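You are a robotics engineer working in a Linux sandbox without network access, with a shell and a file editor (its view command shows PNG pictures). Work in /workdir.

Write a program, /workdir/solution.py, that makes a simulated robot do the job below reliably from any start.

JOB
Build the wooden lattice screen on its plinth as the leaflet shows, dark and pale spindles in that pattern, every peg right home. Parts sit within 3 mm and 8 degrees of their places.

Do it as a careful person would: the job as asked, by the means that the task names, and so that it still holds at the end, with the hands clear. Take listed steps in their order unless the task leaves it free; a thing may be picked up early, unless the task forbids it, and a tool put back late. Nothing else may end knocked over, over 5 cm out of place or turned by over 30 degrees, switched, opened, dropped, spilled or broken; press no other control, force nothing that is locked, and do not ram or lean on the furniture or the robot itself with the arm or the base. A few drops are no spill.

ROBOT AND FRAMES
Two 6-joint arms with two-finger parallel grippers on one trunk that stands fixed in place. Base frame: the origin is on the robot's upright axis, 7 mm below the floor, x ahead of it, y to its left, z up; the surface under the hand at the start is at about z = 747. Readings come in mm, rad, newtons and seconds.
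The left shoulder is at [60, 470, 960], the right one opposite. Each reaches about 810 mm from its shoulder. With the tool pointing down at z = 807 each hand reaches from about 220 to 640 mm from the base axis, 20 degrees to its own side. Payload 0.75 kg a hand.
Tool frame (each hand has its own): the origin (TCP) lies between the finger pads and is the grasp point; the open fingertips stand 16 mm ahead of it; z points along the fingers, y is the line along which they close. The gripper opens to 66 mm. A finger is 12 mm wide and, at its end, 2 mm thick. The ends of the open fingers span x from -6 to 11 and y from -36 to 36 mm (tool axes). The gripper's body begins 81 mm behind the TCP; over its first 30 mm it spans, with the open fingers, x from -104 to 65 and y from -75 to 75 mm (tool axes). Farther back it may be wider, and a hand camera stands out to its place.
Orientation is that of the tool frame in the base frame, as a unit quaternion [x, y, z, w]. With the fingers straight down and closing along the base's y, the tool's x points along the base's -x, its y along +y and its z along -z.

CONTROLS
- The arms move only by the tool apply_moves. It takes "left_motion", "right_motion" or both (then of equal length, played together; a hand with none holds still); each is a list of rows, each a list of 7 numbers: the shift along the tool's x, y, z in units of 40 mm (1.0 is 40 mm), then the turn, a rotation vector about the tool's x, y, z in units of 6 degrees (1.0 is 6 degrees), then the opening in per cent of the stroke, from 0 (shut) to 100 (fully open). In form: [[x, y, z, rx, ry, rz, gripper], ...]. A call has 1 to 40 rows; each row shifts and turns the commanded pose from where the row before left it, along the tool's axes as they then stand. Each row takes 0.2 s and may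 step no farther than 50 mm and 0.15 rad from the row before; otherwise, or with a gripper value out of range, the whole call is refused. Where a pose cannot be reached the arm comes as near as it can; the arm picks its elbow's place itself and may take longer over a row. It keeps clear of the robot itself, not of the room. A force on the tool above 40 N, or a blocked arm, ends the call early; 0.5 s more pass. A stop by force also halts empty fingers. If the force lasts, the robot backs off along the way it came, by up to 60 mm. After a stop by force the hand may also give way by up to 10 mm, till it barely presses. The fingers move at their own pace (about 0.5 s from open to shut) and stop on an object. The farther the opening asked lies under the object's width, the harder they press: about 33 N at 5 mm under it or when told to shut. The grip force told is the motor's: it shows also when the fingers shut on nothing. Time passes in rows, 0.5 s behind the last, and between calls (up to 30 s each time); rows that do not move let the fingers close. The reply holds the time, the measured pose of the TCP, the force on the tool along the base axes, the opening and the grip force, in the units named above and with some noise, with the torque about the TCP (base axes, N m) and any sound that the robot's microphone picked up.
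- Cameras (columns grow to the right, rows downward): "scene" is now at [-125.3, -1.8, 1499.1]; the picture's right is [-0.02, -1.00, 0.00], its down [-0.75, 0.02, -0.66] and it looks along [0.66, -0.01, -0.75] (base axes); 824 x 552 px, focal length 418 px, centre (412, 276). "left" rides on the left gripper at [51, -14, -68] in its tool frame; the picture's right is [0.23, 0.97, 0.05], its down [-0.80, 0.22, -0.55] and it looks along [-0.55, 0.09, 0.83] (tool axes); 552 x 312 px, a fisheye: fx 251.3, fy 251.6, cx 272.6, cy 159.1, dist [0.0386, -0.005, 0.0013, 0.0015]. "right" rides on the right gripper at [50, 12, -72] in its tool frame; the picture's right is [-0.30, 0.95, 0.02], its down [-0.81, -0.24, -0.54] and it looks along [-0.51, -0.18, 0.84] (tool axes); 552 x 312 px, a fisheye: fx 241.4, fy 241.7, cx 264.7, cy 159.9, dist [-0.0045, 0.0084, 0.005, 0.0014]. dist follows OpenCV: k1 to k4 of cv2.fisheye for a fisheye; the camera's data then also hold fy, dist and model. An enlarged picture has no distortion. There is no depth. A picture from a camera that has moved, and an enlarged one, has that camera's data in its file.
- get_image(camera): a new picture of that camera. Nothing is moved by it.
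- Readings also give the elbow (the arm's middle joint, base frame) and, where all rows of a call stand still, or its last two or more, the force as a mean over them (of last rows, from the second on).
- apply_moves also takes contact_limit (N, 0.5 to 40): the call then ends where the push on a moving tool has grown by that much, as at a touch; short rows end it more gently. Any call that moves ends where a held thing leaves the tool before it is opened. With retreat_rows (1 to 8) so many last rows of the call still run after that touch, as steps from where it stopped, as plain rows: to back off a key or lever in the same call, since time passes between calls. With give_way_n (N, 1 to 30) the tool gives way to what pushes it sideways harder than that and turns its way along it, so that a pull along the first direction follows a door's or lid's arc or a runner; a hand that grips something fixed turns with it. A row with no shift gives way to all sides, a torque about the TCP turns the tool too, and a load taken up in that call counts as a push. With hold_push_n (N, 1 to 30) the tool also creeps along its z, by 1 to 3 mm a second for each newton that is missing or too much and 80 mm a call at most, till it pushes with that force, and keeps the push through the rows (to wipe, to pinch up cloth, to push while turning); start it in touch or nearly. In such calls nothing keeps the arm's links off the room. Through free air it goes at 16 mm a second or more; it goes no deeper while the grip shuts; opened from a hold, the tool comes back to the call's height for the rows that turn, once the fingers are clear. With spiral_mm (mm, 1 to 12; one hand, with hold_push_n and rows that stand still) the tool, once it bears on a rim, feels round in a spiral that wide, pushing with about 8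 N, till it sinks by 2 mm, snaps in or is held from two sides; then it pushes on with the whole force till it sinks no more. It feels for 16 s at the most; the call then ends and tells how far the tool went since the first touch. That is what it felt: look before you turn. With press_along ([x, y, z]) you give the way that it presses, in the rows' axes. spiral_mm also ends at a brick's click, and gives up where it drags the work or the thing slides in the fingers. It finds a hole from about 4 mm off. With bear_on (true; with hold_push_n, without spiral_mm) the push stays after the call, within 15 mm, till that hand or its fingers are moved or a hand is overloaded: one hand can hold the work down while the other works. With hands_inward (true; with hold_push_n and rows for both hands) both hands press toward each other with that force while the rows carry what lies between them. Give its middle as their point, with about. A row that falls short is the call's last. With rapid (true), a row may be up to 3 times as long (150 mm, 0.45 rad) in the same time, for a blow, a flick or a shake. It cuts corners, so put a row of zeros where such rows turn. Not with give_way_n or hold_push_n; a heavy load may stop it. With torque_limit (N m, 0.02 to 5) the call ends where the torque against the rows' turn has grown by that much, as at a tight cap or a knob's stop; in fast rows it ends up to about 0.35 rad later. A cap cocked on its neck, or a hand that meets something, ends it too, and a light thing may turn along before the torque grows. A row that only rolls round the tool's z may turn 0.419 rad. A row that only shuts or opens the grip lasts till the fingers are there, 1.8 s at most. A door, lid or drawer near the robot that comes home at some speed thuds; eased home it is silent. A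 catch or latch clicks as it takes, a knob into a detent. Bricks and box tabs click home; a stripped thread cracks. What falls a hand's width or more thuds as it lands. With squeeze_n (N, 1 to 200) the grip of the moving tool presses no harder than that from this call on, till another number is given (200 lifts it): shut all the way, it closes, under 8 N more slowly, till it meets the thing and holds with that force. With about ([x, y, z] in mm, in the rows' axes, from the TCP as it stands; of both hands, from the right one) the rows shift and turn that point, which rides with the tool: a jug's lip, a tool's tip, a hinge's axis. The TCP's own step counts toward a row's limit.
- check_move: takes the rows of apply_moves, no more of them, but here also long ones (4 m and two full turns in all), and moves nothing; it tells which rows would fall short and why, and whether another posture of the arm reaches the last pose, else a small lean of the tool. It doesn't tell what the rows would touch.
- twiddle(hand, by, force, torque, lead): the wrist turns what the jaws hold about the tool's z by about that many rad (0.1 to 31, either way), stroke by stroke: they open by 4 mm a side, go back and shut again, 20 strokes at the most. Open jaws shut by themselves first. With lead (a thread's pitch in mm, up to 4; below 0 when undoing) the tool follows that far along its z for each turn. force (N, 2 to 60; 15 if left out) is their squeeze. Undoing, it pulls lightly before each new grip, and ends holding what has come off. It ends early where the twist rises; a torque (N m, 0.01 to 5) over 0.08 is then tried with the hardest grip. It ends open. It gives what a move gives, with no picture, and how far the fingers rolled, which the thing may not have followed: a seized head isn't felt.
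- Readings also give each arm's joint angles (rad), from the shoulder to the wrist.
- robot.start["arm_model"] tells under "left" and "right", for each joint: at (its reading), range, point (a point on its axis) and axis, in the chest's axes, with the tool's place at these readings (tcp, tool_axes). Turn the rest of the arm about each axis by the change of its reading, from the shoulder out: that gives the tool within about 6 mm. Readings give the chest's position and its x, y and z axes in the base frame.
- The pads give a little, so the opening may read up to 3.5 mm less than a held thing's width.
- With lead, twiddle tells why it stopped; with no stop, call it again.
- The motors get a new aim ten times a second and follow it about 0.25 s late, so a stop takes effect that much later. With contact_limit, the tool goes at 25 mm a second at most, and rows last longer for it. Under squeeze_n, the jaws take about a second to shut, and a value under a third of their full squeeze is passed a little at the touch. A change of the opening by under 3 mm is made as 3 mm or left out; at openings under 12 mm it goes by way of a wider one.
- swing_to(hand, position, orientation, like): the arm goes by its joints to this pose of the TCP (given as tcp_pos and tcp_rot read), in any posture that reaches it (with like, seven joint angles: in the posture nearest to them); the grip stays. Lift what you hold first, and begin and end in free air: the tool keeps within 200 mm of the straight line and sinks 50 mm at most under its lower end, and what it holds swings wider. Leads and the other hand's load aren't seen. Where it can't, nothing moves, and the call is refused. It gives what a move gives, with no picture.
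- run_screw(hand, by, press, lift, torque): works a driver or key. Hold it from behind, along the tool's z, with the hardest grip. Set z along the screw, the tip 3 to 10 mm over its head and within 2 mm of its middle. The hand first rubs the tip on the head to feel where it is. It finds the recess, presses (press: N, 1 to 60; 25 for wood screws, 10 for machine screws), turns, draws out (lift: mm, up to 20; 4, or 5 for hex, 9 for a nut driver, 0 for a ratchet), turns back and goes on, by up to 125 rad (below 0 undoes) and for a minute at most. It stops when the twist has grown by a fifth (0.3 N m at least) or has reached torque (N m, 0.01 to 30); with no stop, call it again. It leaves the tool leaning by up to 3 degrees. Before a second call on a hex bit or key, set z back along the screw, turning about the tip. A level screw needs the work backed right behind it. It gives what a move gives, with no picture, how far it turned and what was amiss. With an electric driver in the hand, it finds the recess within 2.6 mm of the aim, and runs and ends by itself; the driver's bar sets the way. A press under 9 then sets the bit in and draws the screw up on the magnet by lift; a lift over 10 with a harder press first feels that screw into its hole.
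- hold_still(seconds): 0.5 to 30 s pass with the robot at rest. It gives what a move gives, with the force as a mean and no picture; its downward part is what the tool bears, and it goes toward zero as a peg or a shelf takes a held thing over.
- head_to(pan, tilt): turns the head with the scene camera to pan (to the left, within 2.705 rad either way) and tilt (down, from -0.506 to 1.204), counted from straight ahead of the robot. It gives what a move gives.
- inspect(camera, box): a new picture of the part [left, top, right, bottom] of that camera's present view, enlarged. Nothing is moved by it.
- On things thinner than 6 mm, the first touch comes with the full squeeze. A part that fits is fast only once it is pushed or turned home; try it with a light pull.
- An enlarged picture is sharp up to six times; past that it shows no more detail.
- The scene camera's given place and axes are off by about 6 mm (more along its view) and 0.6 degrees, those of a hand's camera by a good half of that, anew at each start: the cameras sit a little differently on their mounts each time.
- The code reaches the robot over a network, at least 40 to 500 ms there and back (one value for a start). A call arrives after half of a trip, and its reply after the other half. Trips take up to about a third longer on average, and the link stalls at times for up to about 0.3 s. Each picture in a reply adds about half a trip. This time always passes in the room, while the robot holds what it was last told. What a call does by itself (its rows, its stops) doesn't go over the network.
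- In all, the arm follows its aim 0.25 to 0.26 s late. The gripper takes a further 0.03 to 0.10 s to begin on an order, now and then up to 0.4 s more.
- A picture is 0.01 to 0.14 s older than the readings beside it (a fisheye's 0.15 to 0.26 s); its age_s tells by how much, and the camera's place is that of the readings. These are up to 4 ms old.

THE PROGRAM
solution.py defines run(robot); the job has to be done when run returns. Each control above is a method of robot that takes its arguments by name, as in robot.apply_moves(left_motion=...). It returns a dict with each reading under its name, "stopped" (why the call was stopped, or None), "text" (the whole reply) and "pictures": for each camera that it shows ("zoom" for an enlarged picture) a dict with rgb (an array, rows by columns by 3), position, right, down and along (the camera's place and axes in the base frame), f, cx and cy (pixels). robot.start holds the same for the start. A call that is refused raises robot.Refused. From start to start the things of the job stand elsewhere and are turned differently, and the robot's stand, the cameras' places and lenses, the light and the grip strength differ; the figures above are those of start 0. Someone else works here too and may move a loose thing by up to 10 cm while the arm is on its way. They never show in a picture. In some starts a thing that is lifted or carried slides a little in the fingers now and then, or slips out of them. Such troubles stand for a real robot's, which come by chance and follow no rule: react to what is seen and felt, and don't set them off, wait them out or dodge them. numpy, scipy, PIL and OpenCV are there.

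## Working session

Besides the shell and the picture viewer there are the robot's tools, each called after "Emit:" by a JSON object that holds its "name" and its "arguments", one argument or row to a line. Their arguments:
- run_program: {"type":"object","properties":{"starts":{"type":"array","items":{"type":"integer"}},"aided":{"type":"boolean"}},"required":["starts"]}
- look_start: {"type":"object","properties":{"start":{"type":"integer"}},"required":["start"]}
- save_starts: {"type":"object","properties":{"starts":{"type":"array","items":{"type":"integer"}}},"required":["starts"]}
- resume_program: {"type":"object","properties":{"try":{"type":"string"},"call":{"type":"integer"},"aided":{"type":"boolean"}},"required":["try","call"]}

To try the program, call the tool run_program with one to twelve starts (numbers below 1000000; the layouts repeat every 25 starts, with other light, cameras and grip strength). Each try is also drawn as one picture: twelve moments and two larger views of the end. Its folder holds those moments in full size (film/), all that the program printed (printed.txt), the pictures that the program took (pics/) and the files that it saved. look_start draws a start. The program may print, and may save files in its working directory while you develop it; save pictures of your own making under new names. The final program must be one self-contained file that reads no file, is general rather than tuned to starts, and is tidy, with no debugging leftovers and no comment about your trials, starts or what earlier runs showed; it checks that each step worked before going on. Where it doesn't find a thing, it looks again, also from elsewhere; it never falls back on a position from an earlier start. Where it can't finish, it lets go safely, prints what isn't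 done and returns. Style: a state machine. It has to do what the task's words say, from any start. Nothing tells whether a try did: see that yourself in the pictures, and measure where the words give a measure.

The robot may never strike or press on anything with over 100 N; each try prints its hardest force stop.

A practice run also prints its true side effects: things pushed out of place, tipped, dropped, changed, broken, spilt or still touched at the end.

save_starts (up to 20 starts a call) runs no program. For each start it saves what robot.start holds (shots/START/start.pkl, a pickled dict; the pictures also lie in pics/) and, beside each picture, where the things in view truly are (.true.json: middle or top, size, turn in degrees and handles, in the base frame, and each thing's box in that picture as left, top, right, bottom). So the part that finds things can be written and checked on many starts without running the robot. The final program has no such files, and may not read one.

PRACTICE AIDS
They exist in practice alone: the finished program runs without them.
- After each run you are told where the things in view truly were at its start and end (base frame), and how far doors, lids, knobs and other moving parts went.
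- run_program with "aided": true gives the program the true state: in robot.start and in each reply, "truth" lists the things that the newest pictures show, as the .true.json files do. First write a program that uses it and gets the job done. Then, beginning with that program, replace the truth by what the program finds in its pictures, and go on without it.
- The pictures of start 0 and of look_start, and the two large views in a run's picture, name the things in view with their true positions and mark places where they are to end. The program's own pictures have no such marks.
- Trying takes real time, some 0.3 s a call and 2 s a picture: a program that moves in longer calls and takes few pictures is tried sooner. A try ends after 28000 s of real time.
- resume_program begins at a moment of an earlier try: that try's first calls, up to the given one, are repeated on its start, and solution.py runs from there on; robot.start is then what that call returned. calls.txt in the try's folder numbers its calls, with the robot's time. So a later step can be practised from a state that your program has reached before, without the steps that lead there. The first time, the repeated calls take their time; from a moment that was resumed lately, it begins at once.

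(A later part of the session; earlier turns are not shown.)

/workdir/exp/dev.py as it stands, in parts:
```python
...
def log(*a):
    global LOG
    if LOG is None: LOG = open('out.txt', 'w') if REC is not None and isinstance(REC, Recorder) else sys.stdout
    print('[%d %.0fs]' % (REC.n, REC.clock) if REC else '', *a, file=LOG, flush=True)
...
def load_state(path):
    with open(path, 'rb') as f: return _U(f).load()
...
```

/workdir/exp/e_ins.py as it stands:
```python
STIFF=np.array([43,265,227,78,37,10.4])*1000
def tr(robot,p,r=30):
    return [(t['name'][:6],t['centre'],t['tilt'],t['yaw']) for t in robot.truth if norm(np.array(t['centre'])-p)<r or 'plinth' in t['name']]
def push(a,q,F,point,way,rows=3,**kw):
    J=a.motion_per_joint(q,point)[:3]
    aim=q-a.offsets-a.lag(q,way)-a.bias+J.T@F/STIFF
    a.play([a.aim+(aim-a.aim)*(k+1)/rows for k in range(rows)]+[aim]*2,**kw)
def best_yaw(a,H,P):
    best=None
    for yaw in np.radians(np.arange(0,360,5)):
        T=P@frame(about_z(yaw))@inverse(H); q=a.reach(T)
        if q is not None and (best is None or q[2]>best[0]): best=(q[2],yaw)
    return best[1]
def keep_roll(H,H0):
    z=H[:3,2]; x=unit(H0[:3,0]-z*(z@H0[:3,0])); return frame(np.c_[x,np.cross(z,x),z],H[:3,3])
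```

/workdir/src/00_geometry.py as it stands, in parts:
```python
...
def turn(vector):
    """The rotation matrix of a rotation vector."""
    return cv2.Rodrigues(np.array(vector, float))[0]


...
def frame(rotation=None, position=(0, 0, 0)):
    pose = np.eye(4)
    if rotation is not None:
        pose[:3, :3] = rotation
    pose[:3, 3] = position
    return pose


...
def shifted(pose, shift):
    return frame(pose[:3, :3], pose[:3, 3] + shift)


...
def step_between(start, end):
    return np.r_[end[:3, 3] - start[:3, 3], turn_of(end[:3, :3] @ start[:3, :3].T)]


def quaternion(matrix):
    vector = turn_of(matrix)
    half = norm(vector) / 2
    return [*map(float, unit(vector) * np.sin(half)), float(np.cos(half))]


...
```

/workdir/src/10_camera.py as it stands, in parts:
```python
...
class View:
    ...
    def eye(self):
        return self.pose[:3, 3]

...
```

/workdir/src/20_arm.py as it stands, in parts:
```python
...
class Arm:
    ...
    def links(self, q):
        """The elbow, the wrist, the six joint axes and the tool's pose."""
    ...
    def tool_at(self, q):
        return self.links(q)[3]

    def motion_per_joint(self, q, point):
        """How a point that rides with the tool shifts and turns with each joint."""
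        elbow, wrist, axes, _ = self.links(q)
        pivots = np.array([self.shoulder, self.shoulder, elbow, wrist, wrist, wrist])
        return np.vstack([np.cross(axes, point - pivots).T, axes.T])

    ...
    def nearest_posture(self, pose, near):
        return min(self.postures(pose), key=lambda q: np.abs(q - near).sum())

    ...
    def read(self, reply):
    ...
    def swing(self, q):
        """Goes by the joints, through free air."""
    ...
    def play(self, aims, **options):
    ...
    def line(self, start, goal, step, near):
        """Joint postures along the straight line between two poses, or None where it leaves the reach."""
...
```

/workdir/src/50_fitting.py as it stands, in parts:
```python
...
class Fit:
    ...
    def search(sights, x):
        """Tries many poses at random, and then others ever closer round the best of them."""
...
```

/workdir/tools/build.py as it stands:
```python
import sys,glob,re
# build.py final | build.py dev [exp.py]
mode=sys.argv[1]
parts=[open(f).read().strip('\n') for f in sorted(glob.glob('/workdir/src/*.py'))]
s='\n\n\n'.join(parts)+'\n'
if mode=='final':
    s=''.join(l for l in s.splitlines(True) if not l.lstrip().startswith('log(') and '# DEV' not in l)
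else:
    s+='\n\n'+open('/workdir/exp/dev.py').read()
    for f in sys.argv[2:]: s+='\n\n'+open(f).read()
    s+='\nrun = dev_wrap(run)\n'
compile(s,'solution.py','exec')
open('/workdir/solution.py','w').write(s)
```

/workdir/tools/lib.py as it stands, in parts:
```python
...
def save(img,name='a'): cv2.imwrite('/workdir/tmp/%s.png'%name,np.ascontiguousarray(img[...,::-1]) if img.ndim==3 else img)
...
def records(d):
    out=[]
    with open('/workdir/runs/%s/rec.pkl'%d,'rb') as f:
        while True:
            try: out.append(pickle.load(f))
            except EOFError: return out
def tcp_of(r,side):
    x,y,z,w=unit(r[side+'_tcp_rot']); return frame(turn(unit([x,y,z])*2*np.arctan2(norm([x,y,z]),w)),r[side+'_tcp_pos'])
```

View /workdir/tmp/a.png

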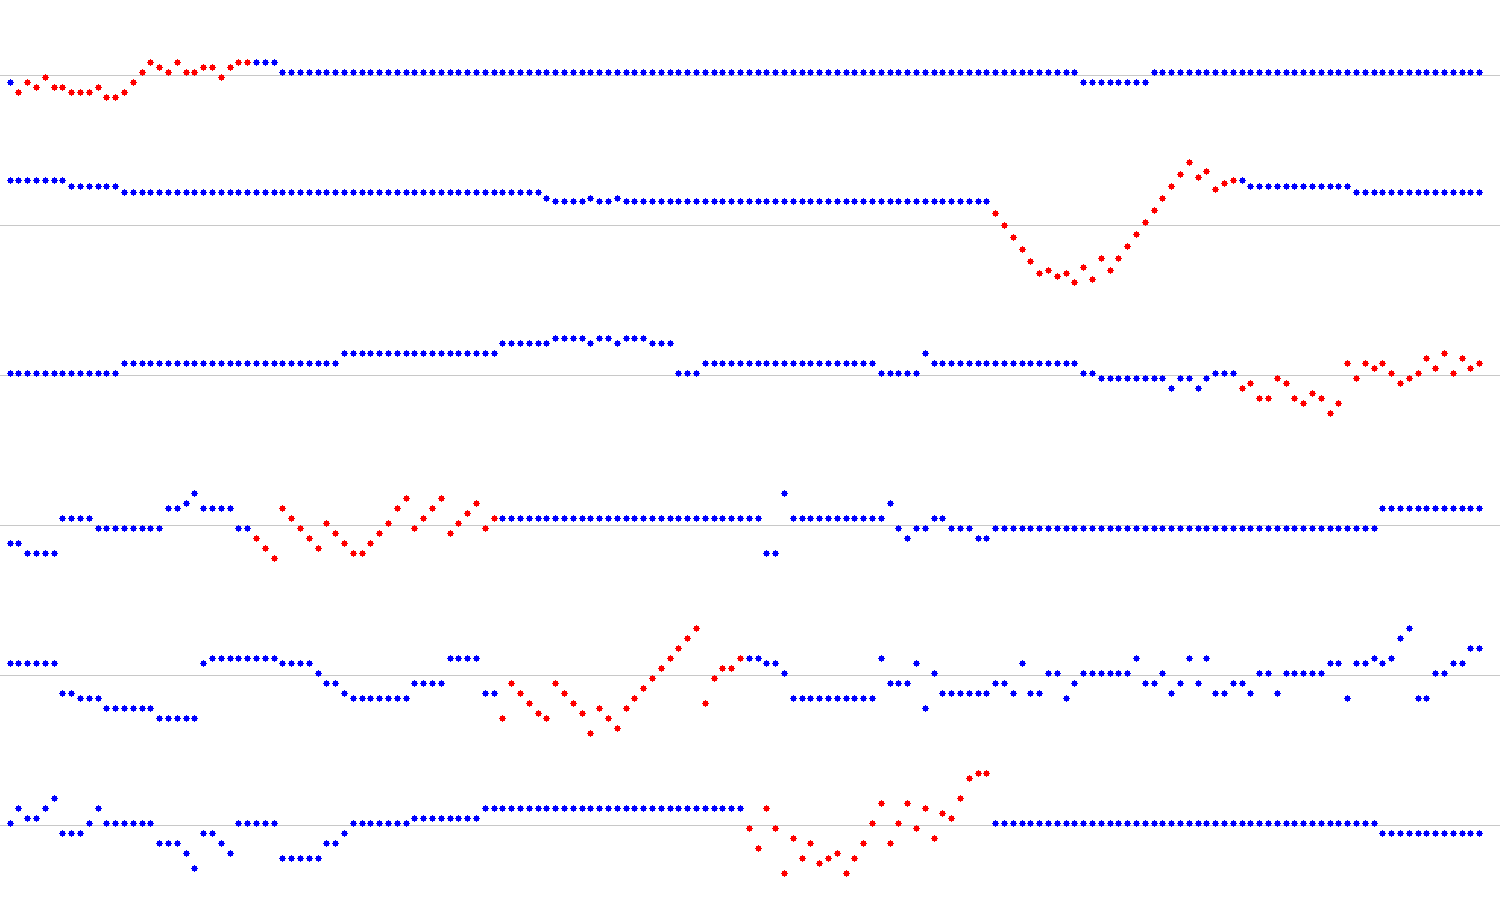

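```bash
cd /workdir && cat > tools/b1.py <<'EOF'
exec(open('/workdir/tools/lib.py').read())
head,arms,mat=load_state('/workdir/runs/010_start0/state_12.pkl'); a=arms[0]
R=records('012_start0')
J=np.array([np.delete(r['left_joint angles'],2) for n,name,kw,r in R[38:]])
D=np.array(load_state('/workdir/runs/012_start0/steps.pkl'))
M=np.array([r['left_moment'] for n,name,kw,r in R[38:]]);F=np.array([r['left_ft_force'] for n,name,kw,r in R[38:]])
K=np.array([43,265,227,78,37,10.4])
tau=np.array([a.motion_per_joint(q,a.tool_at(q)[:3,3]).T@np.r_[f/1000,m] for q,f,m in zip(J,F,M)])
E=(J-D[:,0])*1e3; A=E-tau/K*1e3
im=np.full((900,1500,3),255,np.uint8)
for j in range(6):
    y0=75+150*j; cv2.line(im,(0,y0),(1500,y0),(200,200,200)); sc=5 if j!=1 else 3
    for X,c in ((E,(0,0,255)),(A,(0,160,0))):
      e=X[:,j]-(25 if j==1 else 10 if j==2 else 0)
      for k in range(len(e)):
        cv2.circle(im,(10+int(k*8.8),int(y0-sc*e[k])),3,(255,0,0) if X is E and k and abs(D[k,0,j]-D[k-1,0,j])>1e-6 else c,-1)
save(im)
EOF
python3 tools/b1.py
```

```text
(no output)
```

View /workdir/tmp/a.png

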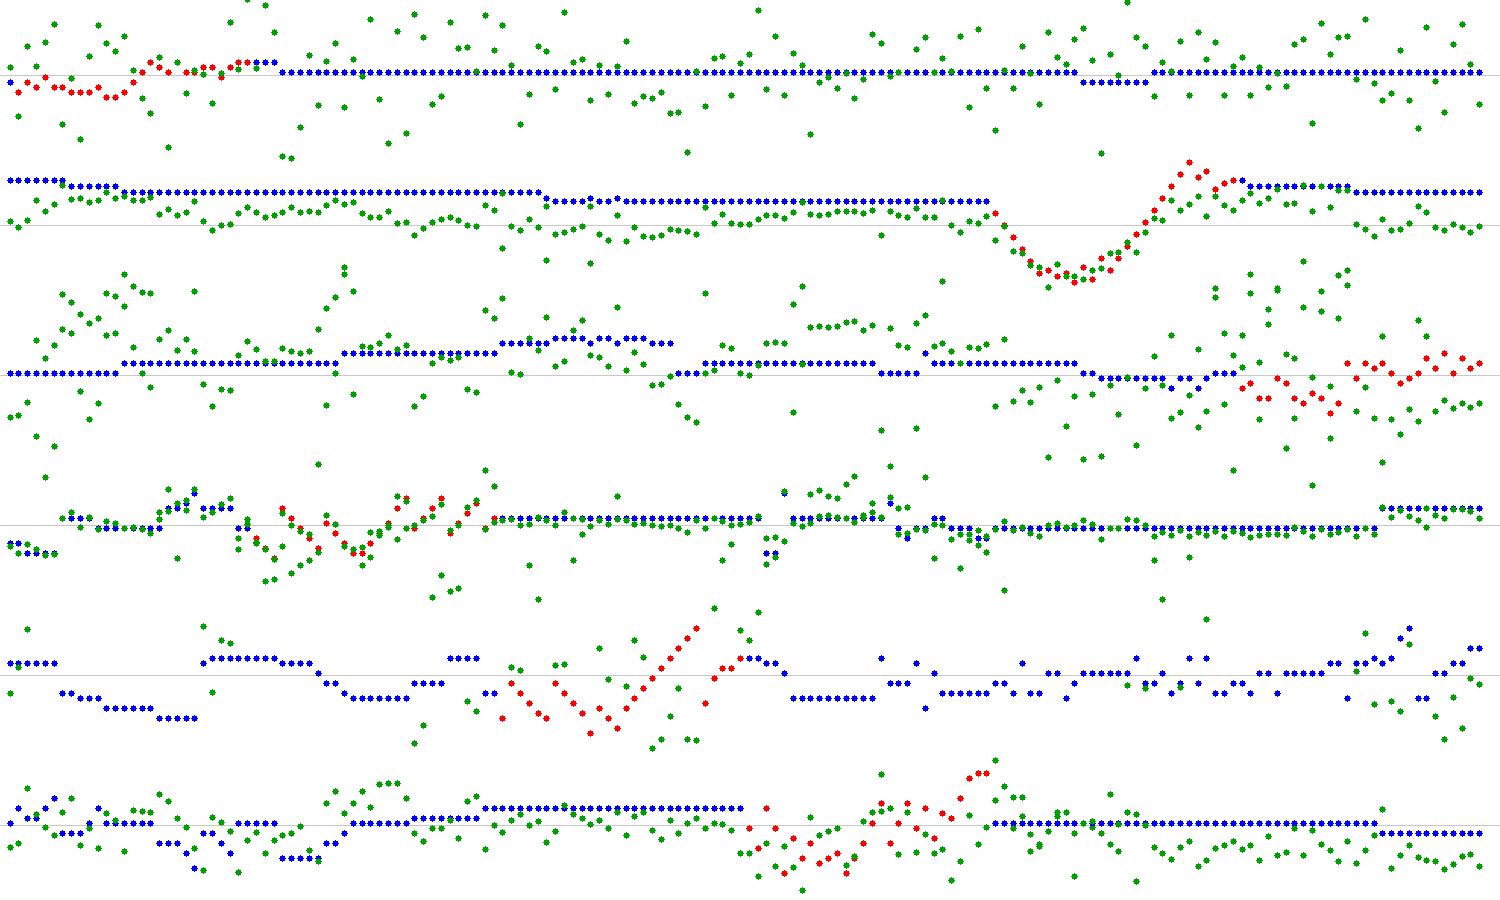

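```bash
cd /workdir && cat > exp/e6.py <<'EOF'
def run(robot):
    head,arms,mat=load_state('/workdir/runs/010_start0/state_12.pkl'); L,R=arms; a=L
    a.swing(np.array([0.83,0.6,1.25,0.,0.8,0.24]))
    np.set_printoptions(precision=0)
    def J():
        import re
        return np.delete(eval(re.search(r'left_joint angles: (.*)',a.report).group(1)),2)
    def sw(aim):
        pose=a.tool_at(aim)
        a.read(robot.swing_to(hand='left',position=pose[:3,3].tolist(),orientation=quaternion(pose[:3,:3]),like=np.insert(aim,2,0).tolist())); a.aim=aim
    def series(name,fn,n=14):
        E=[];t=robot.clock
        for k in range(n): fn(k); E.append((J()-a.aim)*1e3)
        log(name,'%.1f s each'%((robot.clock-t)/n),'\n'+'\n'.join(' '.join('%3.0f'%v for v in r) for r in np.array(E).T))
    e=np.eye(6)
    series('zero',lambda k:a.play([a.aim]),10)
    series('swing same',lambda k:sw(a.aim),6)
    series('swing w4',lambda k:sw(a.aim+.002*e[4]*(1 if k<10 else -1)),20)
    series('swing w0',lambda k:sw(a.aim+.002*e[0]*(1 if k<10 else -1)),20)
    series('rows w4',lambda k:a.play([a.aim+.002*e[4]*(1 if k<10 else -1)]*4),20)
    series('contact w4',lambda k:a.play([a.aim+.002*e[4]*(1 if k<10 else -1)],contact_limit=35),20)
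    series('tofro w4',lambda k:a.play([a.aim+.03*e[4],a.aim+.03*e[4],a.aim]),10)
    series('big w4',lambda k:a.play([a.aim+.02*e[4]*(1 if k<7 else -1)]),14)
EOF
python3 tools/build.py dev exp/e_ins.py exp/e6.py
```

```text
(no output)
```

Emit:
{"name": "resume_program", "arguments": {
  "try": "010_start0",
  "call": 77
}}

```text
start 0: the program ran to its end; ended at 222 s after 121 calls; force stops 0; side effects: ls spindle1 is still touched; picture: runs/013_start0/film.png
truly, at the start (base frame, mm): screen plinth middle [482.0, -7.0, 768.0], turned -71.0 degrees; grooved stile middle [370.0, 269.0, 857.0], turned -106.0 degrees; grooved stile middle [433.0, -358.0, 857.0], turned 70.0 degrees; dark spindle middle [384.0, -278.0, 784.0], turned 18.0 degrees; pale spindle middle [264.0, 327.0, 784.0], turned -90.0 degrees; pale spindle middle [399.0, 386.0, 784.0], turned -135.0 degrees; dark spindle middle [575.0, -252.0, 767.0], turned 9.0 degrees; turned bar middle [319.0, -167.0, 766.0], turned 95.0 degrees; pale spindle middle [440.0, -401.0, 784.0], turned -112.0 degrees; dark spindle middle [277.0, 270.0, 784.0], turned 31.0 degrees; dark spindle middle [478.0, -262.0, 784.0], turned -96.0 degrees; pale spindle middle [483.0, 256.0, 784.0], turned 171.0 degrees; turned bar middle [369.0, -30.0, 766.0], turned -79.0 degrees; dark spindle middle [552.0, -251.0, 784.0], turned -52.0 degrees; pale spindle middle [406.0, 247.0, 784.0], turned -174.0 degrees; pale spindle middle [601.0, -390.0, 784.0], turned 99.0 degrees
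truly, at the end (base frame, mm): screen plinth middle [482.0, -7.0, 768.0], turned -71.0 degrees; grooved stile middle [370.0, 269.0, 857.0], turned -106.0 degrees; grooved stile middle [433.0, -358.0, 857.0], turned 70.0 degrees; dark spindle middle [384.0, -278.0, 784.0], turned 18.0 degrees; pale spindle middle [467.0, 19.0, 907.0], turned -86.0 degrees; pale spindle middle [399.0, 386.0, 784.0], turned -135.0 degrees; dark spindle middle [575.0, -252.0, 767.0], turned 9.0 degrees; turned bar middle [319.0, -167.0, 766.0], turned 95.0 degrees; pale spindle middle [440.0, -401.0, 784.0], turned -112.0 degrees; dark spindle middle [277.0, 270.0, 784.0], turned 31.0 degrees; dark spindle middle [478.0, -262.0, 784.0], turned -96.0 degrees; pale spindle middle [483.0, 256.0, 784.0], turned 171.0 degrees; turned bar middle [369.0, -30.0, 766.0], turned -79.0 degrees; dark spindle middle [552.0, -251.0, 784.0], turned -52.0 degrees; pale spindle middle [406.0, 247.0, 784.0], turned -174.0 degrees; pale spindle middle [601.0, -390.0, 784.0], turned 99.0 degrees
```

```bash
cd /workdir && cat runs/013_start0/out.txt | cut -c1-300
```

```text
[11 112s] zero 0.8 s each 
  0   0   0   0   0   0   0   0   0   0
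  7   7   7   7   7   7   7   7   7   7
 13  13  13  13  13  13  13  13  13  13
 -2  -2  -2  -2  -2  -2  -2  -2  -2  -2
  1   1   1   1   1   1   1   1   1   1
  0   0   0   0   0   0   0   0   0   0
[17 117s] swing same 0.8 s each 
  0   0   0   0   0   0
  7   7   7   7   7   7
 13  13  13  13  13  13
 -2  -2  -2  -2  -2  -2
  1   1   1   1   1   1
  0   0   0   0   0   0
[37 134s] swing w4 0.8 s each 
  0   0   0   0   0   0   0   0   0   0   0   0   0   0   0   0   0   0   0   0
  7   7   7   7   7   7   7   9   9   9   9   9   9   9   9   9   9   9   9   9
 13  13  13  11  11  11  11  11  11  11  11  11  11  11  10  10  10  10   8   8
 -2  -2  -2  -2  -2  -2  -2  -2  -2  -2  -2  -2  -2  -4  -4  -4   1   1   1   1
 -1  -3  -5   1  -1  -3  -5   0  -2  -4  -2   0   2   4   6   8   3   5   7   8
  0   2   2   0   0   0   0   0   0   0   0   0   0   0   0   0   0   0  -1   0
[57 152s] swing w0 0.9 s each 
 -2  -4  -6  -4  -4  -3  -3  -3  -2  -2   0   2   2   2   1   3   3   3   2   4
 11  11  11  11  11  11  11  11  11  11  11  11  11  11  11  11  11  11  11  11
  8   6   6   6   6   6   6   6   6   6   6   6   6   6   6   6   6   6   6   6
  1   1   1   1   1  -0  -0  -2  -2  -2  -2  -2  -2  -0  -0  -2  -2  -2  -2  -6
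  8   8   8   8   8   8   8   8   8   8   8   8   8   8   8   8   8   8   8   8
  0   0  -1  -1  -1   2   0   0   0   4   4   2  -1  -1  -5   0   0   0  -5   4
[77 181s] rows w4 1.5 s each 
  4   0   0   0   0   0   0   0   0   0   0   0   0   0   0   0   0   0   0   0
 11  11  11  11  11  11  11  11  11  11  11  11  11  11  11  11  11  11  11  11
  6   6   6   6   6   6   6   6   6   6   6   6   6   6   6   8   4   4   4   8
 -6   1   1   1   1   1   1   1   1   1   1   1   1   1   1   1   1   1   1   1
  6   2   0  -2   1  -1  -3   0  -2  -4  -2   0   4   4   6   8  12  14  16  -1
  4  -1  -1  -1  -1  -1  -1  -1  -1  -1  -1  -1  -1  -1  -1  -1  -1  -1  -1  -1
[97 198s] contact w4 0.8 s each 
  0   0   0   0   0   0   0   0   0   0   0   0   0   0   0   0   0   0   0   0
 11  11  11  11  11  11  11  11  11  11  11  11  11  11  11  11  11  11  11  11
 10  10  10  10  10  10  13  13  13  13  13  13   8   8  11  11  11  11  11  10
  1   1   1   1   1   1   1   1   1   1   1   1   1   1   1   1   1   1   1   1
 -5   5   3   1  -1  -3  -6   2   0  -2   0   2   9  11  -4  -2   0   2   4   6
 -1  -1  -1  -1  -1  -1  -1  -1  -1  -1  -1  -1  -1  -1  -1  -1  -1  -1  -1  -1
[107 210s] tofro w4 1.3 s each 
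  0   0   0   0   0   0   0   0   0   0
 11  11  11  11  11  11  11  11  11  11
  8   8   8   8   6   8   8   8   8   8
  1   1  -2   1   1   1   8   1   3  -2
  9  13   9  13   4   9   9   8   8   9
 -1  -1  -1  -3  -1  -1  -6  -6  -1  -1
[121 222s] big w4 0.9 s each 
  0   0   0   0   0   0   0   0   0   0   0   0   0   0
 11  11  11  11  11  13  11  11  11  11  13  13  13  13
  8   8   8   8   8   8   6   6   6   6   6   6   6   8
 -2  -2  -2  -2  -2  -2   1   1   1   1   1   1   1   1
 -5  -1  -2  -4  -5  -9   2  10   4  11   7  15  12   2
 -1  -1   0   0   0   0   0   0   0   0   0   0   0   2
[121 222s] real 191 s, cpu 1 s
```

```bash
cd /workdir && cat > tools/b1.py <<'EOF'
exec(open('/workdir/tools/lib.py').read())
head,arms,mat=load_state('/workdir/runs/010_start0/state_12.pkl'); a=arms[0]
R=records('012_start0')
J=np.array([np.delete(r['left_joint angles'],2) for n,name,kw,r in R[38:]])
D=np.array(load_state('/workdir/runs/012_start0/steps.pkl'))
M=np.array([r['left_moment'] for n,name,kw,r in R[38:]]);F=np.array([r['left_ft_force'] for n,name,kw,r in R[38:]])
K=np.array([43,265,227,78,37,10.4])
tw=np.array([a.links(q)[2]@m for q,m in zip(J,M)])
tf=np.array([a.motion_per_joint(q,a.links(q)[1])[:3].T@f/1000 for q,f in zip(J,F)])
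tt=np.array([a.motion_per_joint(q,a.tool_at(q)[:3,3])[:3].T@f/1000 for q,f in zip(J,F)])
E=(J-D[:,0])*1e3
p=lambda x,f='%4.0f': print(' '.join(f%v for v in x))
for j,sl in ((4,slice(0,28)),(3,slice(0,28)),(3,slice(28,56)),(4,slice(56,84)),(2,slice(56,84)),(2,slice(0,28)),(1,slice(0,28)),(1,slice(112,140)),(2,slice(112,140)),(2,slice(140,168))):
    print(j,sl); p(E[sl,j]); p(tw[sl,j]/K[j]*1e3)
    if j<3: p(tf[sl,j]/K[j]*1e3)
EOF
python3 tools/b1.py
```

```text
4 slice(0, 28, None)
   2    2    2    2    2    2   -4   -4   -5   -5   -5   -7   -7   -7   -7   -7   -7   -9   -9   -9   -9   -9    2    3    3    3    3    3
  -8   -6   -6   -1   -0    1    8    5    5    5    4    7    9    9    8    8    8   -5   -6   -6   -8   -1   -9   -9   -7   -7    3    8
3 slice(0, 28, None)
  -4   -4   -6   -6   -6   -6    1    1    1    1   -1   -1   -1   -1   -1   -1   -1   -1    3    3    4    6    3    3    3    3   -1   -1
   1    1   -1   -0    1    2   -1   -1    0    1    1   -0    0    1    0   -0   -0   -1   -1   -1   -1   -1    1   -0   -1   -1    2    1
3 slice(28, 56, None)
  -3   -5   -7    3    1   -1   -3   -5    0   -2   -4   -6   -6   -4   -2    0    3    5   -1    1    3    5   -2    0    2    4   -1    1
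   0    1    1   -1   -1   -1   -1   -0   -2   -1   -1   -1   -1   -1   -1   -1   -1   -1    1    1    1    1    1    1   -1   -0    1    1
4 slice(56, 84, None)
  -9   -2   -4   -6   -8   -9   -2   -4   -6   -8  -12   -7   -9  -11   -7   -5   -3   -1    1    3    5    7    9   -6   -1    1    1    3
   8   -9   -9   -5   -6    5   -8   -7    1   -0    8   -9   -9   -1   -8   -9   -9    3    3    3    1    2    3    7   -9    9    9    5
2 slice(56, 84, None)
  16   16   16   16   16   16   17   17   17   17   16   17   17   16   17   17   17   16   16   16   10   10   10   12   12   12   12   12
   1   -1   -1   -1   -1    1   -1   -1    0   -0    1   -1   -1   -0   -1   -1   -1    0    1    1    0    0    1    1   -1    1    1    1
  -5    6    7    3    5   -4    6    5    3    2   -4    6    7    0    7    5    6    6    6    5    5    6    6   -3    4   -0    1    3
2 slice(0, 28, None)
  10   10   10   10   10   10   10   10   10   10   10   10   10   12   12   12   12   12   12   12   12   12   12   12   12   12   12   12
  -1   -1   -1   -0   -0    0    1    1    1    1    1    1    1    1    1    1    1   -1   -1   -1   -1   -0   -1   -1   -1   -1    0    1
   8    8    7    1    3    1   -4   -2   -2   -1   -1   -4   -3   -5   -4   -3   -4    2    1    3    2   -2    5    7    6    6    2    0
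1 slice(0, 28, None)
  40   40   40   40   40   40   40   38   38   38   38   38   38   36   36   36   36   36   36   36   36   36   36   36   36   36   36   36
  -1   -1   -1   -0   -0    0    1    1    1    1    1    1    1    1    1    1    1   -1   -1   -1   -1   -0   -1   -1   -1   -1    0    1
  13   16   14   13   15   14   12   14   13   13   13   12   14   12   13   12   11   13   12   12   12   13   11   12   11   11   10    9
1 slice(112, 140, None)
  29   25   21   17   13    9   10    8    9    6   11    7   14   10   14   18   22   26   30   34   38   42   46   41   43   37   39   40
  -1    1   -1    1   -1    1   -1    1   -1    1   -1    1   -1    1   -1    0   -1   -0    0   -1    1   -1   -1   -0   -1    1   -1   -1
   7    3    2   -3   -3   -6   -4   -8   -6   -7   -5   -7   -5   -9   -7   -2   -0    3    6    9   12   12   17   13   16   13   15   16
2 slice(112, 140, None)
  12   12   12   12   12   12   12   12   12   12   10   10    9    9    9    9    9    9    9    9    7    9    9    7    9   10   10   10
  -1    1   -1    1   -1    1   -2    1   -1    1   -1    2   -1    1   -1    0   -1   -0    1   -1    1   -1   -1   -0   -1    1   -1   -1
   6   -2    4    1    3   -0    7   -1    4    0    6   -1    6   -3    1   -1    6    2   -0    4   -2    7    7    1    8   -4    1    3
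2 slice(140, 168, None)
   7    8    5    5    9    8    5    4    6    5    2    4   12    9   12   11   12   10    8    9   10   13   11   14   10   13   11   12
   0    1   -2    1    1   -1   -0    2   -1    1   -1    1    1   -1   -0   -1    1   -2   -1   -1    1    0   -2   -0   -0   -1   -0   -1
  -0   -4    1   -3   -5    1    0   -6    3   -5    2   -4   -5    6    6    8    1    8    8    6   -2    1    7    7    6    7    7    7
```

```bash
cd /workdir && cat > tools/b2.py <<'EOF'
exec(open('/workdir/tools/lib.py').read())
from scipy.spatial.transform import Rotation as Ro
head,arms,mat=load_state('/workdir/runs/010_start0/state_12.pkl'); a=arms[0]
K=np.array([43,265,227,78,37,10.4])
def data(run):
    out=[];T=None
    for n,name,kw,r in records(run):
        if name=='swing_to': T=frame(Ro.from_quat(kw['orientation']).as_matrix(),kw['position'])
        elif name=='apply_moves':
            for row in kw['left_motion']: T=T@frame(turn(np.radians(6*np.array(row[3:6]))),40*np.array(row[:3]))
        else: continue
        q=np.delete(r['left_joint angles'],2); aim=a.nearest_posture(T,q)
        tau=a.motion_per_joint(q,a.links(q)[1]).T@np.r_[np.array(r['left_ft_force'])/1000,r['left_moment']]
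        out.append((n,T,aim,(q-aim)*1e3,tau/K*1e3,step_between(T,tcp_of(r,'left'))))
    return out
p=lambda x,f='%4.0f': print(' '.join(f%v for v in x))
if __name__=='__main__':
    D=data('013_start0')
    for name,sl,js in (('zero',slice(0,17),(4,)),('swing w4',slice(17,37),(4,2)),('swing w0',slice(37,57),(3,5,4)),('rows w4',slice(57,77),(4,2)),('tofro',slice(97,107),(3,4,5)),('big',slice(107,121),(4,2))):
        for j in js:
            print(name,j); p([d[3][j] for d in D[sl]]); p([d[4][j] for d in D[sl]])
    D=data('012_start0')[-168:]
    y=np.array([d[3]-d[4] for d in D])
    res=[]
    for pq in (0,.5,1,2):
      for rep in ('none','quat','rotvec','xyz','zyx','ZYZ','mat'):
        for rq in ((0,) if rep=='none' else (.002,.004,.005,.01,.02,np.radians(.5),np.radians(1))):
            X=[]
            for n,T,aim,*_ in D:
                P=T[:3,3] if not pq else np.round(T[:3,3]/pq)*pq; r=Ro.from_matrix(T[:3,:3]); rd=lambda v:np.round(v/rq)*rq
                r=r if rep=='none' else Ro.from_quat(rd(r.as_quat())) if rep=='quat' else Ro.from_rotvec(rd(r.as_rotvec())) if rep=='rotvec' else Ro.from_matrix(rd(T[:3,:3])) if rep=='mat' else Ro.from_euler(rep,rd(r.as_euler(rep)))
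                X.append((a.nearest_posture(frame(r.as_matrix(),P),aim)-aim)*1e3)
            X=np.array(X); res.append(([round(np.corrcoef(X[:,j]+1e-9*np.arange(168),y[:,j])[0,1],2) for j in (4,3,5,2)],pq,rep,rq))
    for r in sorted(res,key=lambda r:-sum(r[0]))[:6]: print(np.array(r[0]),r[1:])
EOF
python3 tools/b2.py
```

```text
zero 4
  -1    1    1    1    1    1    1    1    1    1    1    1    1    1    1    1    1
   9   -8   -9   -9   -9   -8   -9   -9   -9   -9   -8   -9   -9  -10   -8   -9   -9
swing w4 4
  -1   -3   -5    1   -1   -3   -5    0   -2   -4   -2    0    2    4    6    8    3    5    7    8
  -7    1    2   -9   -4   -5    7   -6   -6   -4   -5   -5   -5   -2   -1   -2    8    6   -6    4
swing w4 2
  13   13   13   11   11   11   11   11   11   11   11   11   11   11   10   10   10   10    8    8
   6    0    0    5    3    2   -2    3    2    2    4    3    2    5    5    5   -1    3    6    3
swing w0 3
   1    1    1    1    1   -0   -0   -2   -2   -2   -2   -2   -2   -0   -0   -2   -2   -2   -2   -6
   1    1   -1   -0    1    2   -1    0    0    1    0   -1   -1   -1    1    1    0   -1   -1    1
swing w0 5
   0    0   -1   -1   -1    2    0    0    0    4    4    2   -1   -1   -5    0    0    0   -5    4
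   7    4   -4   -3    7    7   -3    5   -1    6    1   -4   -6   -4    2    4    2   -4   -6    6
swing w0 4
   8    8    8    8    8    8    8    8    8    8    8    8    8    8    8    8    8    8    8    8
  -1   -1    1    8    2    4    3    7    2    4    4    4    5    4    4    5    6    4    5    5
rows w4 4
   6    2    0   -2    1   -1   -3    0   -2   -4   -2    0    4    4    6    8   12   14   16   -1
   9   -8   -9    0   -2   -2    2   -3   -3   -3   -2   -5   -6    7    5   -6    0   -0    0   10
rows w4 2
   6    6    6    6    6    6    6    6    6    6    6    6    6    6    6    8    4    4    4    8
   1   -0    0   -1   -2   -1   -4   -2   -2   -2   -1   -2    3   -1   -2    5    3    4    5   -4
tofro 3
   1    1   -2    1    1    1    8    1    3   -2
   0    0    0    0    0   -0   -1    1    1    1
tofro 4
   9   13    9   13    4    9    9    8    8    9
   8    9    8    8    8    9    7    5    6    8
tofro 5
  -1   -1   -1   -3   -1   -1   -6   -6   -1   -1
   1    3    1   -0    2   -1   -6    4    5    4
big 4
  -5   -1   -2   -4   -5   -9    2   10    4   11    7   15   12    2
  -9   -7   -9   -8   -8   -9   -8    9    8    8    9    9    8    8
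big 2
   8    8    8    8    8    8    6    6    6    6    6    6    6    8
   0    2   -0    1   -1   -2    5    2   -3    2    2    3    1   -2
[0.14 0.12 0.18 0.08] (0, 'quat', np.float64(0.008726646259971648))
[0.14 0.13 0.17 0.08] (0.5, 'quat', np.float64(0.008726646259971648))
[0.14 0.12 0.19 0.04] (1, 'quat', np.float64(0.008726646259971648))
[0.1  0.13 0.19 0.05] (2, 'quat', np.float64(0.008726646259971648))
[0.14 0.01 0.16 0.09] (0, 'zyx', 0.004)
[0.13 0.08 0.08 0.08] (0, 'quat', 0.005)
```

```bash
cd /workdir && python3 - <<'EOF'
s=open('exp/e6.py').read()
s=s[:s.index("    series('zero'")].replace("[0.83,0.6,1.25,0.,0.8,0.24]","[0.83,0.1,1.5,0.,1.3,0.24]").replace("' '.join('%3.0f'","''.join('%3.0f'")
s+='''    series('swing w5',lambda k:sw(a.aim+.001*e[5]),45)
    series('rows w5',lambda k:a.play([a.aim+.001*e[5]]),45)
    series('swing w0',lambda k:sw(a.aim+.001*e[0]),45)
    series('rows w0',lambda k:a.play([a.aim+.001*e[0]]),45)
    series('rows w4',lambda k:a.play([a.aim+.001*e[4]]),45)
    series('rows x',lambda k:a.play([a.nearest_posture(shifted(a.tool_at(a.aim),[.2,0,0]),a.aim)]),45)
'''
open('exp/e6.py','w').write(s)
EOF
python3 tools/build.py dev exp/e_ins.py exp/e6.py
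```

```text
(no output)
```

Emit:
{"name": "resume_program", "arguments": {
  "try": "010_start0",
  "call": 77
}}

```text
start 0: the program ran to its end; ended at 335 s after 271 calls; force stops 0; side effects: ls spindle1 is still touched; picture: runs/014_start0/film.png
truly, at the start (base frame, mm): screen plinth middle [482.0, -7.0, 768.0], turned -71.0 degrees; grooved stile middle [370.0, 269.0, 857.0], turned -106.0 degrees; grooved stile middle [433.0, -358.0, 857.0], turned 70.0 degrees; dark spindle middle [384.0, -278.0, 784.0], turned 18.0 degrees; pale spindle middle [264.0, 327.0, 784.0], turned -90.0 degrees; pale spindle middle [399.0, 386.0, 784.0], turned -135.0 degrees; dark spindle middle [575.0, -252.0, 767.0], turned 9.0 degrees; turned bar middle [319.0, -167.0, 766.0], turned 95.0 degrees; pale spindle middle [440.0, -401.0, 784.0], turned -112.0 degrees; dark spindle middle [277.0, 270.0, 784.0], turned 31.0 degrees; dark spindle middle [478.0, -262.0, 784.0], turned -96.0 degrees; pale spindle middle [483.0, 256.0, 784.0], turned 171.0 degrees; turned bar middle [369.0, -30.0, 766.0], turned -79.0 degrees; dark spindle middle [552.0, -251.0, 784.0], turned -52.0 degrees; pale spindle middle [406.0, 247.0, 784.0], turned -174.0 degrees; pale spindle middle [601.0, -390.0, 784.0], turned 99.0 degrees
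truly, at the end (base frame, mm): screen plinth middle [482.0, -7.0, 768.0], turned -71.0 degrees; grooved stile middle [370.0, 269.0, 857.0], turned -106.0 degrees; grooved stile middle [433.0, -358.0, 857.0], turned 70.0 degrees; dark spindle middle [384.0, -278.0, 784.0], turned 18.0 degrees; pale spindle middle [332.0, 126.0, 1042.0], turned -85.0 degrees; pale spindle middle [399.0, 386.0, 784.0], turned -135.0 degrees; dark spindle middle [575.0, -252.0, 767.0], turned 9.0 degrees; turned bar middle [319.0, -167.0, 766.0], turned 95.0 degrees; pale spindle middle [440.0, -401.0, 784.0], turned -112.0 degrees; dark spindle middle [277.0, 270.0, 784.0], turned 31.0 degrees; dark spindle middle [478.0, -262.0, 784.0], turned -96.0 degrees; pale spindle middle [483.0, 256.0, 784.0], turned 171.0 degrees; turned bar middle [369.0, -30.0, 766.0], turned -79.0 degrees; dark spindle middle [552.0, -251.0, 784.0], turned -52.0 degrees; pale spindle middle [406.0, 247.0, 784.0], turned -174.0 degrees; pale spindle middle [601.0, -390.0, 784.0], turned 99.0 degrees
```

```bash
cd /workdir && cat runs/014_start0/out.txt | cut -c1-300
```

```text
[46 142s] swing w5 0.9 s each 
 -1 -1 -1 -1 -1 -1 -1 -1 -1 -1 -1 -1 -1 -1 -1 -1 -1 -1 -1 -1 -1 -1 -1 -1 -1 -1 -1 -1 -1 -1 -1 -1 -1 -1 -1 -1 -1 -1 -1 -1 -1 -1 -1 -1 -1
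  4  4  4  5  5  5  5  5  5  5  5  5  5  5  5  5  5  5  5  5  5  5  5  5  5  5  5  5  5  5  5  5  5  5  5  5  5  5  5  5  5  5  5  5  5
 17 17 17 15 15 15 15 15 15 15 15 13 13 13 13 13 13 13 13 13 13 13 13 13 13 13 13 13 13 13 13 13 13 13 13 13 13 13 13 13 13 13 13 13 13
  1  1  1 -2 -2 -2 -2 -2 -2 -2 -2 -2 -2 -2 -2 -2 -2 -2 -2 -0 -0 -0 -0 -0 -0 -0 -0 -0 -0 -0 -0 -0 -0 -0 -0 -0 -0 -0 -0 -0 -0 -0 -0 -0 -0
 -5 -5 -5  0  0  0  0  0  0  0  0  0  0  0  0  0  0  0  0  0  0  0  0  0  0  0  0  0  0  0  0  0  0  0  0  0  0  0  0  0  0  0  0  0  0
 -6 -7 -8  2  1  0 -1 -2 -3 -4 -5 -1 -2 -3 -4 -5 -6 -7 -8 -4 -5 -6 -7 -8 -9 -5 -6 -7 -8 -9 -4 -5 -6 -7 -8 -9 -3 -4 -5 -6 -7 -8 -6 -5 -6
[91 180s] rows w5 0.9 s each 
 -1 -1 -1 -1 -1 -1 -1 -1 -1 -1 -1 -1 -1 -1 -1 -1 -1 -1 -1 -1 -1 -1 -1 -1 -1 -1 -1 -1 -1 -1 -1 -1 -1 -1 -1 -1 -1 -1 -1 -1 -1 -1 -1 -1 -1
  5  5  5  5  5  5  5  5  5  5  5  5  5  5  5  5  5  5  5  5  5  5  5  5  5  5  5  5  5  5  5  5  5  5  5  5  5  5  5  5  5  5  5  5  5
 13 13 13 13 13 13 13 13 13 13 13 13 13 13 13 13 13 13 13 13 13 13 13 13 13 13 13 13 13 13 13 13 13 13 13 13 13 13 13 13 13 13 13 13 13
 -0 -0 -0 -0 -0 -0 -0 -0 -0 -0 -0 -0 -0 -0 -0 -0 -0 -0 -0 -0 -0 -0 -0 -0 -0  1  1  1  1  1  1  1  1  1  1  1  3  3  3  3  3  3  3  3  3
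  0  0  0  0  0  0  0  0  0  0  0  0  0  0  0  0  0  0  0  0  0  0  0  0  0  0  0  0  0  0  0  0  0  0  0  0  0  0  0  0  0  0  0  0  0
 -7 -8 -9 -5 -6 -7 -8 -9 -5 -6 -7 -8 -9 -4 -5 -6 -7 -8 -9 -3 -4 -5 -6 -7 -8 -6 -7 -8 -9-10-11 -8 -9-10-11-12-10-11-12-13  0 -1 -2 -3 -4
[136 219s] swing w0 0.9 s each 
 -2 -3 -4 -4 -1 -2 -1  1  0 -1 -2 -3 -4 -5 -6 -7 -8 -4 -5 -2 -1 -2  0 -1  0  0 -1 -2 -3 -4 -3 -4 -5 -4 -3 -4 -4 -3 -4  0 -1 -2 -3 -4 -5
  5  5  5  5  5  5  5  5  5  5  5  7  7  5  7  7  7  7  7  7  7  7  7  7  7  7  7  7  7  7  7  7  7  7  7  7  7  7  7  7  7  7  7  7  7
 13 13 13 13 13 13 13 13 13 13 13 13 13 13 13 13 13 13 13 13 13 13 13 13 13 13 13 13 13 13 13 13 13 13 13 13 13 13 13 13 13 13 13 13 13
  3  3  3  3 -2 -2 -2 -4 -0 -0 -0 -0 -0  3  3  3  3  3  3 -0 -2 -2 -2 -2 -4 -4 -4  1  1  1  1  1  1  1  1  1  1  1  1 -4 -4 -0 -0 -0 -0
  0  0  0  0  0  0  0  0  0  0  0  0  0  0  0  0  0  0  0  0  0  0  0  0  0  0  0  0  0  0  0  0  0  0  0  0  0  0  0  0  0  0  0  0  0
 -4  0  0  1  1  1  1  1  1  1  1  3  3 -2 -2 -2 -2 -2 -2  0  0  0  0  0  3  3  3 -2 -4 -4 -4 -4 -4 -2  0  0  1  3  3  3  3  0  0  0  0
[181 257s] rows w0 0.9 s each 
 -6 -3 -2 -3 -4 -5 -5 -6 -7 -8 -3 -4 -5 -1 -2 -3 -2 -3 -4 -4 -3 -4 -3 -4 -5 -3 -4 -5 -6 -5 -6 -7 -4 -5 -5 -6 -5 -4 -5 -3 -4 -3 -4 -3 -4
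  7  7  7  7  7  7  7  7  7  7  7  7  7  7  7  7  7  7  7 11 11 11 11 11 11 11 11 11 11 11 11 11 11 11 11 11 11 11 11 11 14 14 14 14 14
 13 13 13 13 13 13 13 13 13 13 13 13 13 13 13 13 13 13 13  6  6  6  6  6  6  6  6  6  6  6  6  6  6  1  1  1  1  1  1  1 -1 -1 -1 -1 -1
 -0 -0 -0 -0 -0 -0  3  3  3  3  3  3  3 -2 -0 -0 -0 -0 -0 -0 -0 -0 -0 -0 -0 -0 -0 -0 -0 -0 -0 -0 -2 -2 -2 -2 -2 -2 -2 -2 -2 -2 -2 -2 -2
  0  0  0  0  0  0  0  0  0  0  0  0  0  0  0  0  0  0  0  9  9  9  9  9  9  3  3  3  3  3  3  3  3 12 12 12 12 12 12 12 12  9  9  9  9
  0  0  0  0  0  0 -4 -4 -4 -4 -4 -4 -4 -2 -2 -2  0  0  0 -2  0  0  0  0  0 -2 -2 -2 -2 -2 -2 -2 -2 -4 -4 -4 -4 -4 -4 -2  0 -4 -4 -4 -4
[226 296s] rows w4 0.9 s each 
 -4 -4 -4 -4 -4 -4 -4 -4 -4 -4 -4 -4 -4 -4 -4 -4 -4 -4 -4 -4 -4 -4 -4 -4 -4 -4 -4 -4 -4 -4 -4 -4 -4 -4 -4 -4 -4 -4 -4 -4 -4 -4 -4 -4 -4
 14 14 14 14 14 14 14 14 14 14 14 14 14 14 14 14 14 14 14 14 14 14 14 14 14 14 14 14 14 14 14 14 14 14 14 14 14 14 14 14 14 14 14 14 14
 -1 -1 -1 -1 -1 -1 -1 -1 -1 -1 -1 -1 -1 -1 -1 -1 -1 -1 -1 -1 -1 -1 -1 -1 -1 -1 -1 -1 -1 -1 -1 -1 -1 -1 -1 -1 -1 -1 -1 -1 -1 -1 -1 -1 -1
 -2 -2 -4 -4 -4 -4 -4 -4 -4 -4 -4 -4 -4 -4 -4 -4 -4 -4 -4 -4 -2 -2 -2 -2 -2 -2 -7 -7 -7 -7 -7 -4 -4 -4 -4 -4 -4 -4 -4 -4 -4 -4 -4 -4 -4
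  8  7  7  8  7  6  5  4  3  6  5  4  6  5  4  3  2  1  0 -1  5  4  3  2  1  0  8  7  6  5  4 11 12 11 10  9  8 11 10  9  8 12 11 10  9
 -4 -4 -4 -4 -4 -4 -4 -4 -4 -4 -4 -4 -4 -4 -4 -4 -4 -4 -4 -4 -4 -4 -4 -4 -4 -4 -4 -4 -4 -4 -4 -4 -4 -4 -4 -4 -4 -4 -4 -4 -4 -4 -4 -4 -4
[271 335s] rows x 0.9 s each 
 -3 -3 -3 -2 -2 -1 -3 -3 -2 -2 -3 -3 -3 -2 -2 -1 -2 -2 -1 -3 -2 -2 -2 -1 -3 -2 -2 -2 -3 -3 -2 -2 -2 -1 -4 -3 -3 -3 -2 -2 -1 -1 -1 -0 -2
 13 13 13 12 12 11 11 11 10 10  9  9  8  8  8 11 11 11 11 10 10 10  9 13 12 12 12 11 11 10 10 12 12 12 13 13 12 12 11 15 15 14 14 13 16
 -1 -0  0  1  1  2  2  3  3  4  5  5  6  6  7  4  1  1  2  2  3  4  4  2 -2 -1 -1 -0 -1 -0  1 -3 -2 -2 -3 -3 -2 -2 -1 -3 -3 -2 -4 -3 -6
 -4 -5 -5 -5 -5 -5 -5 -5 -5 -5 -5 -5 -6 -6 -6 -6 -6 -6 -6 -6 -6 -6 -6 -7 -7 -7 -7 -7 -7 -7 -7 -7 -7 -8 -8 -8 -8 -8 -8 -8 -8 -8 -8 -8 -9
  9  9  9  9  9  9  8  8  8  8  8  8  8  7  7  7 10 10 10 10  9  9  9  9 11 11 11 10 12 12 12 12 12 11 11 11 11 11 11 13 12 12 12 12 13
 -3 -3 -2 -2 -2 -1 -3 -2 -2 -2 -1 -1 -0  0 -0 -0 -2 -1 -1 -0 -0  0  1 -1 -0 -0  0  1 -2 -1 -1 -1 -0  0 -1 -1 -1 -0  0 -1 -1 -1 -0  0 -1
[271 335s] real 393 s, cpu 2 s
```

```bash
cd /workdir
python3 - <<'EOF'
s=open('exp/e6.py').read()
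s=s[:s.index("    series('swing w5'")].replace("[0.83,0.1,1.5,0.,1.3,0.24]","[0.83,0.6,1.25,0.,0.8,0.24]")
s+='''    zz=lambda k:0.014*e[5]*(-1)**k
    series('rows w4 zz',lambda k:a.play([a.aim+.002*e[4]*(1 if k<15 else -1)+zz(k)]),30)
    series('rows w0 zz',lambda k:a.play([a.aim+.002*e[0]*(1 if k<15 else -1)+zz(k)]),30)
    series('rows w1 zz',lambda k:a.play([a.aim+.003*e[1]+zz(k)]),20)
    series('swing w4 zz',lambda k:sw(a.aim+.002*e[4]*(1 if k<15 else -1)+zz(k)),30)
    series('swing w0 zz',lambda k:sw(a.aim+.002*e[0]*(1 if k<15 else -1)+zz(k)),30)
    series('swing w1 zz',lambda k:sw(a.aim+.003*e[1]+zz(k)),20)
'''
open('exp/e6.py','w').write(s)
EOF
python3 tools/build.py dev exp/e_ins.py exp/e6.py
```

```text
(no output)
```

Emit:
{"name": "resume_program", "arguments": {
  "try": "010_start0",
  "call": 77
}}

```text
start 0: the program ran to its end; ended at 242 s after 161 calls; force stops 0; side effects: ls spindle1 is still touched; picture: runs/015_start0/film.png
truly, at the start (base frame, mm): screen plinth middle [482.0, -7.0, 768.0], turned -71.0 degrees; grooved stile middle [370.0, 269.0, 857.0], turned -106.0 degrees; grooved stile middle [433.0, -358.0, 857.0], turned 70.0 degrees; dark spindle middle [384.0, -278.0, 784.0], turned 18.0 degrees; pale spindle middle [264.0, 327.0, 784.0], turned -90.0 degrees; pale spindle middle [399.0, 386.0, 784.0], turned -135.0 degrees; dark spindle middle [575.0, -252.0, 767.0], turned 9.0 degrees; turned bar middle [319.0, -167.0, 766.0], turned 95.0 degrees; pale spindle middle [440.0, -401.0, 784.0], turned -112.0 degrees; dark spindle middle [277.0, 270.0, 784.0], turned 31.0 degrees; dark spindle middle [478.0, -262.0, 784.0], turned -96.0 degrees; pale spindle middle [483.0, 256.0, 784.0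], turned 171.0 degrees; turned bar middle [369.0, -30.0, 766.0], turned -79.0 degrees; dark spindle middle [552.0, -251.0, 784.0], turned -52.0 degrees; pale spindle middle [406.0, 247.0, 784.0], turned -174.0 degrees; pale spindle middle [601.0, -390.0, 784.0], turned 99.0 degrees
truly, at the end (base frame, mm): screen plinth middle [482.0, -7.0, 768.0], turned -71.0 degrees; grooved stile middle [370.0, 269.0, 857.0], turned -106.0 degrees; grooved stile middle [433.0, -358.0, 857.0], turned 70.0 degrees; dark spindle middle [384.0, -278.0, 784.0], turned 18.0 degrees; pale spindle middle [460.0, 26.0, 837.0], turned -86.0 degrees; pale spindle middle [399.0, 386.0, 784.0], turned -135.0 degrees; dark spindle middle [575.0, -252.0, 767.0], turned 9.0 degrees; turned bar middle [319.0, -167.0, 766.0], turned 95.0 degrees; pale spindle middle [440.0, -401.0, 784.0], turned -112.0 degrees; dark spindle middle [277.0, 270.0, 784.0], turned 31.0 degrees; dark spindle middle [478.0, -262.0, 784.0], turned -96.0 degrees; pale spindle middle [483.0, 256.0, 784.0], turned 171.0 degrees; turned bar middle [369.0, -30.0, 766.0], turned -79.0 degrees; dark spindle middle [552.0, -251.0, 784.0], turned -52.0 degrees; pale spindle middle [406.0, 247.0, 784.0], turned -174.0 degrees; pale spindle middle [601.0, -390.0, 784.0], turned 99.0 degrees
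```

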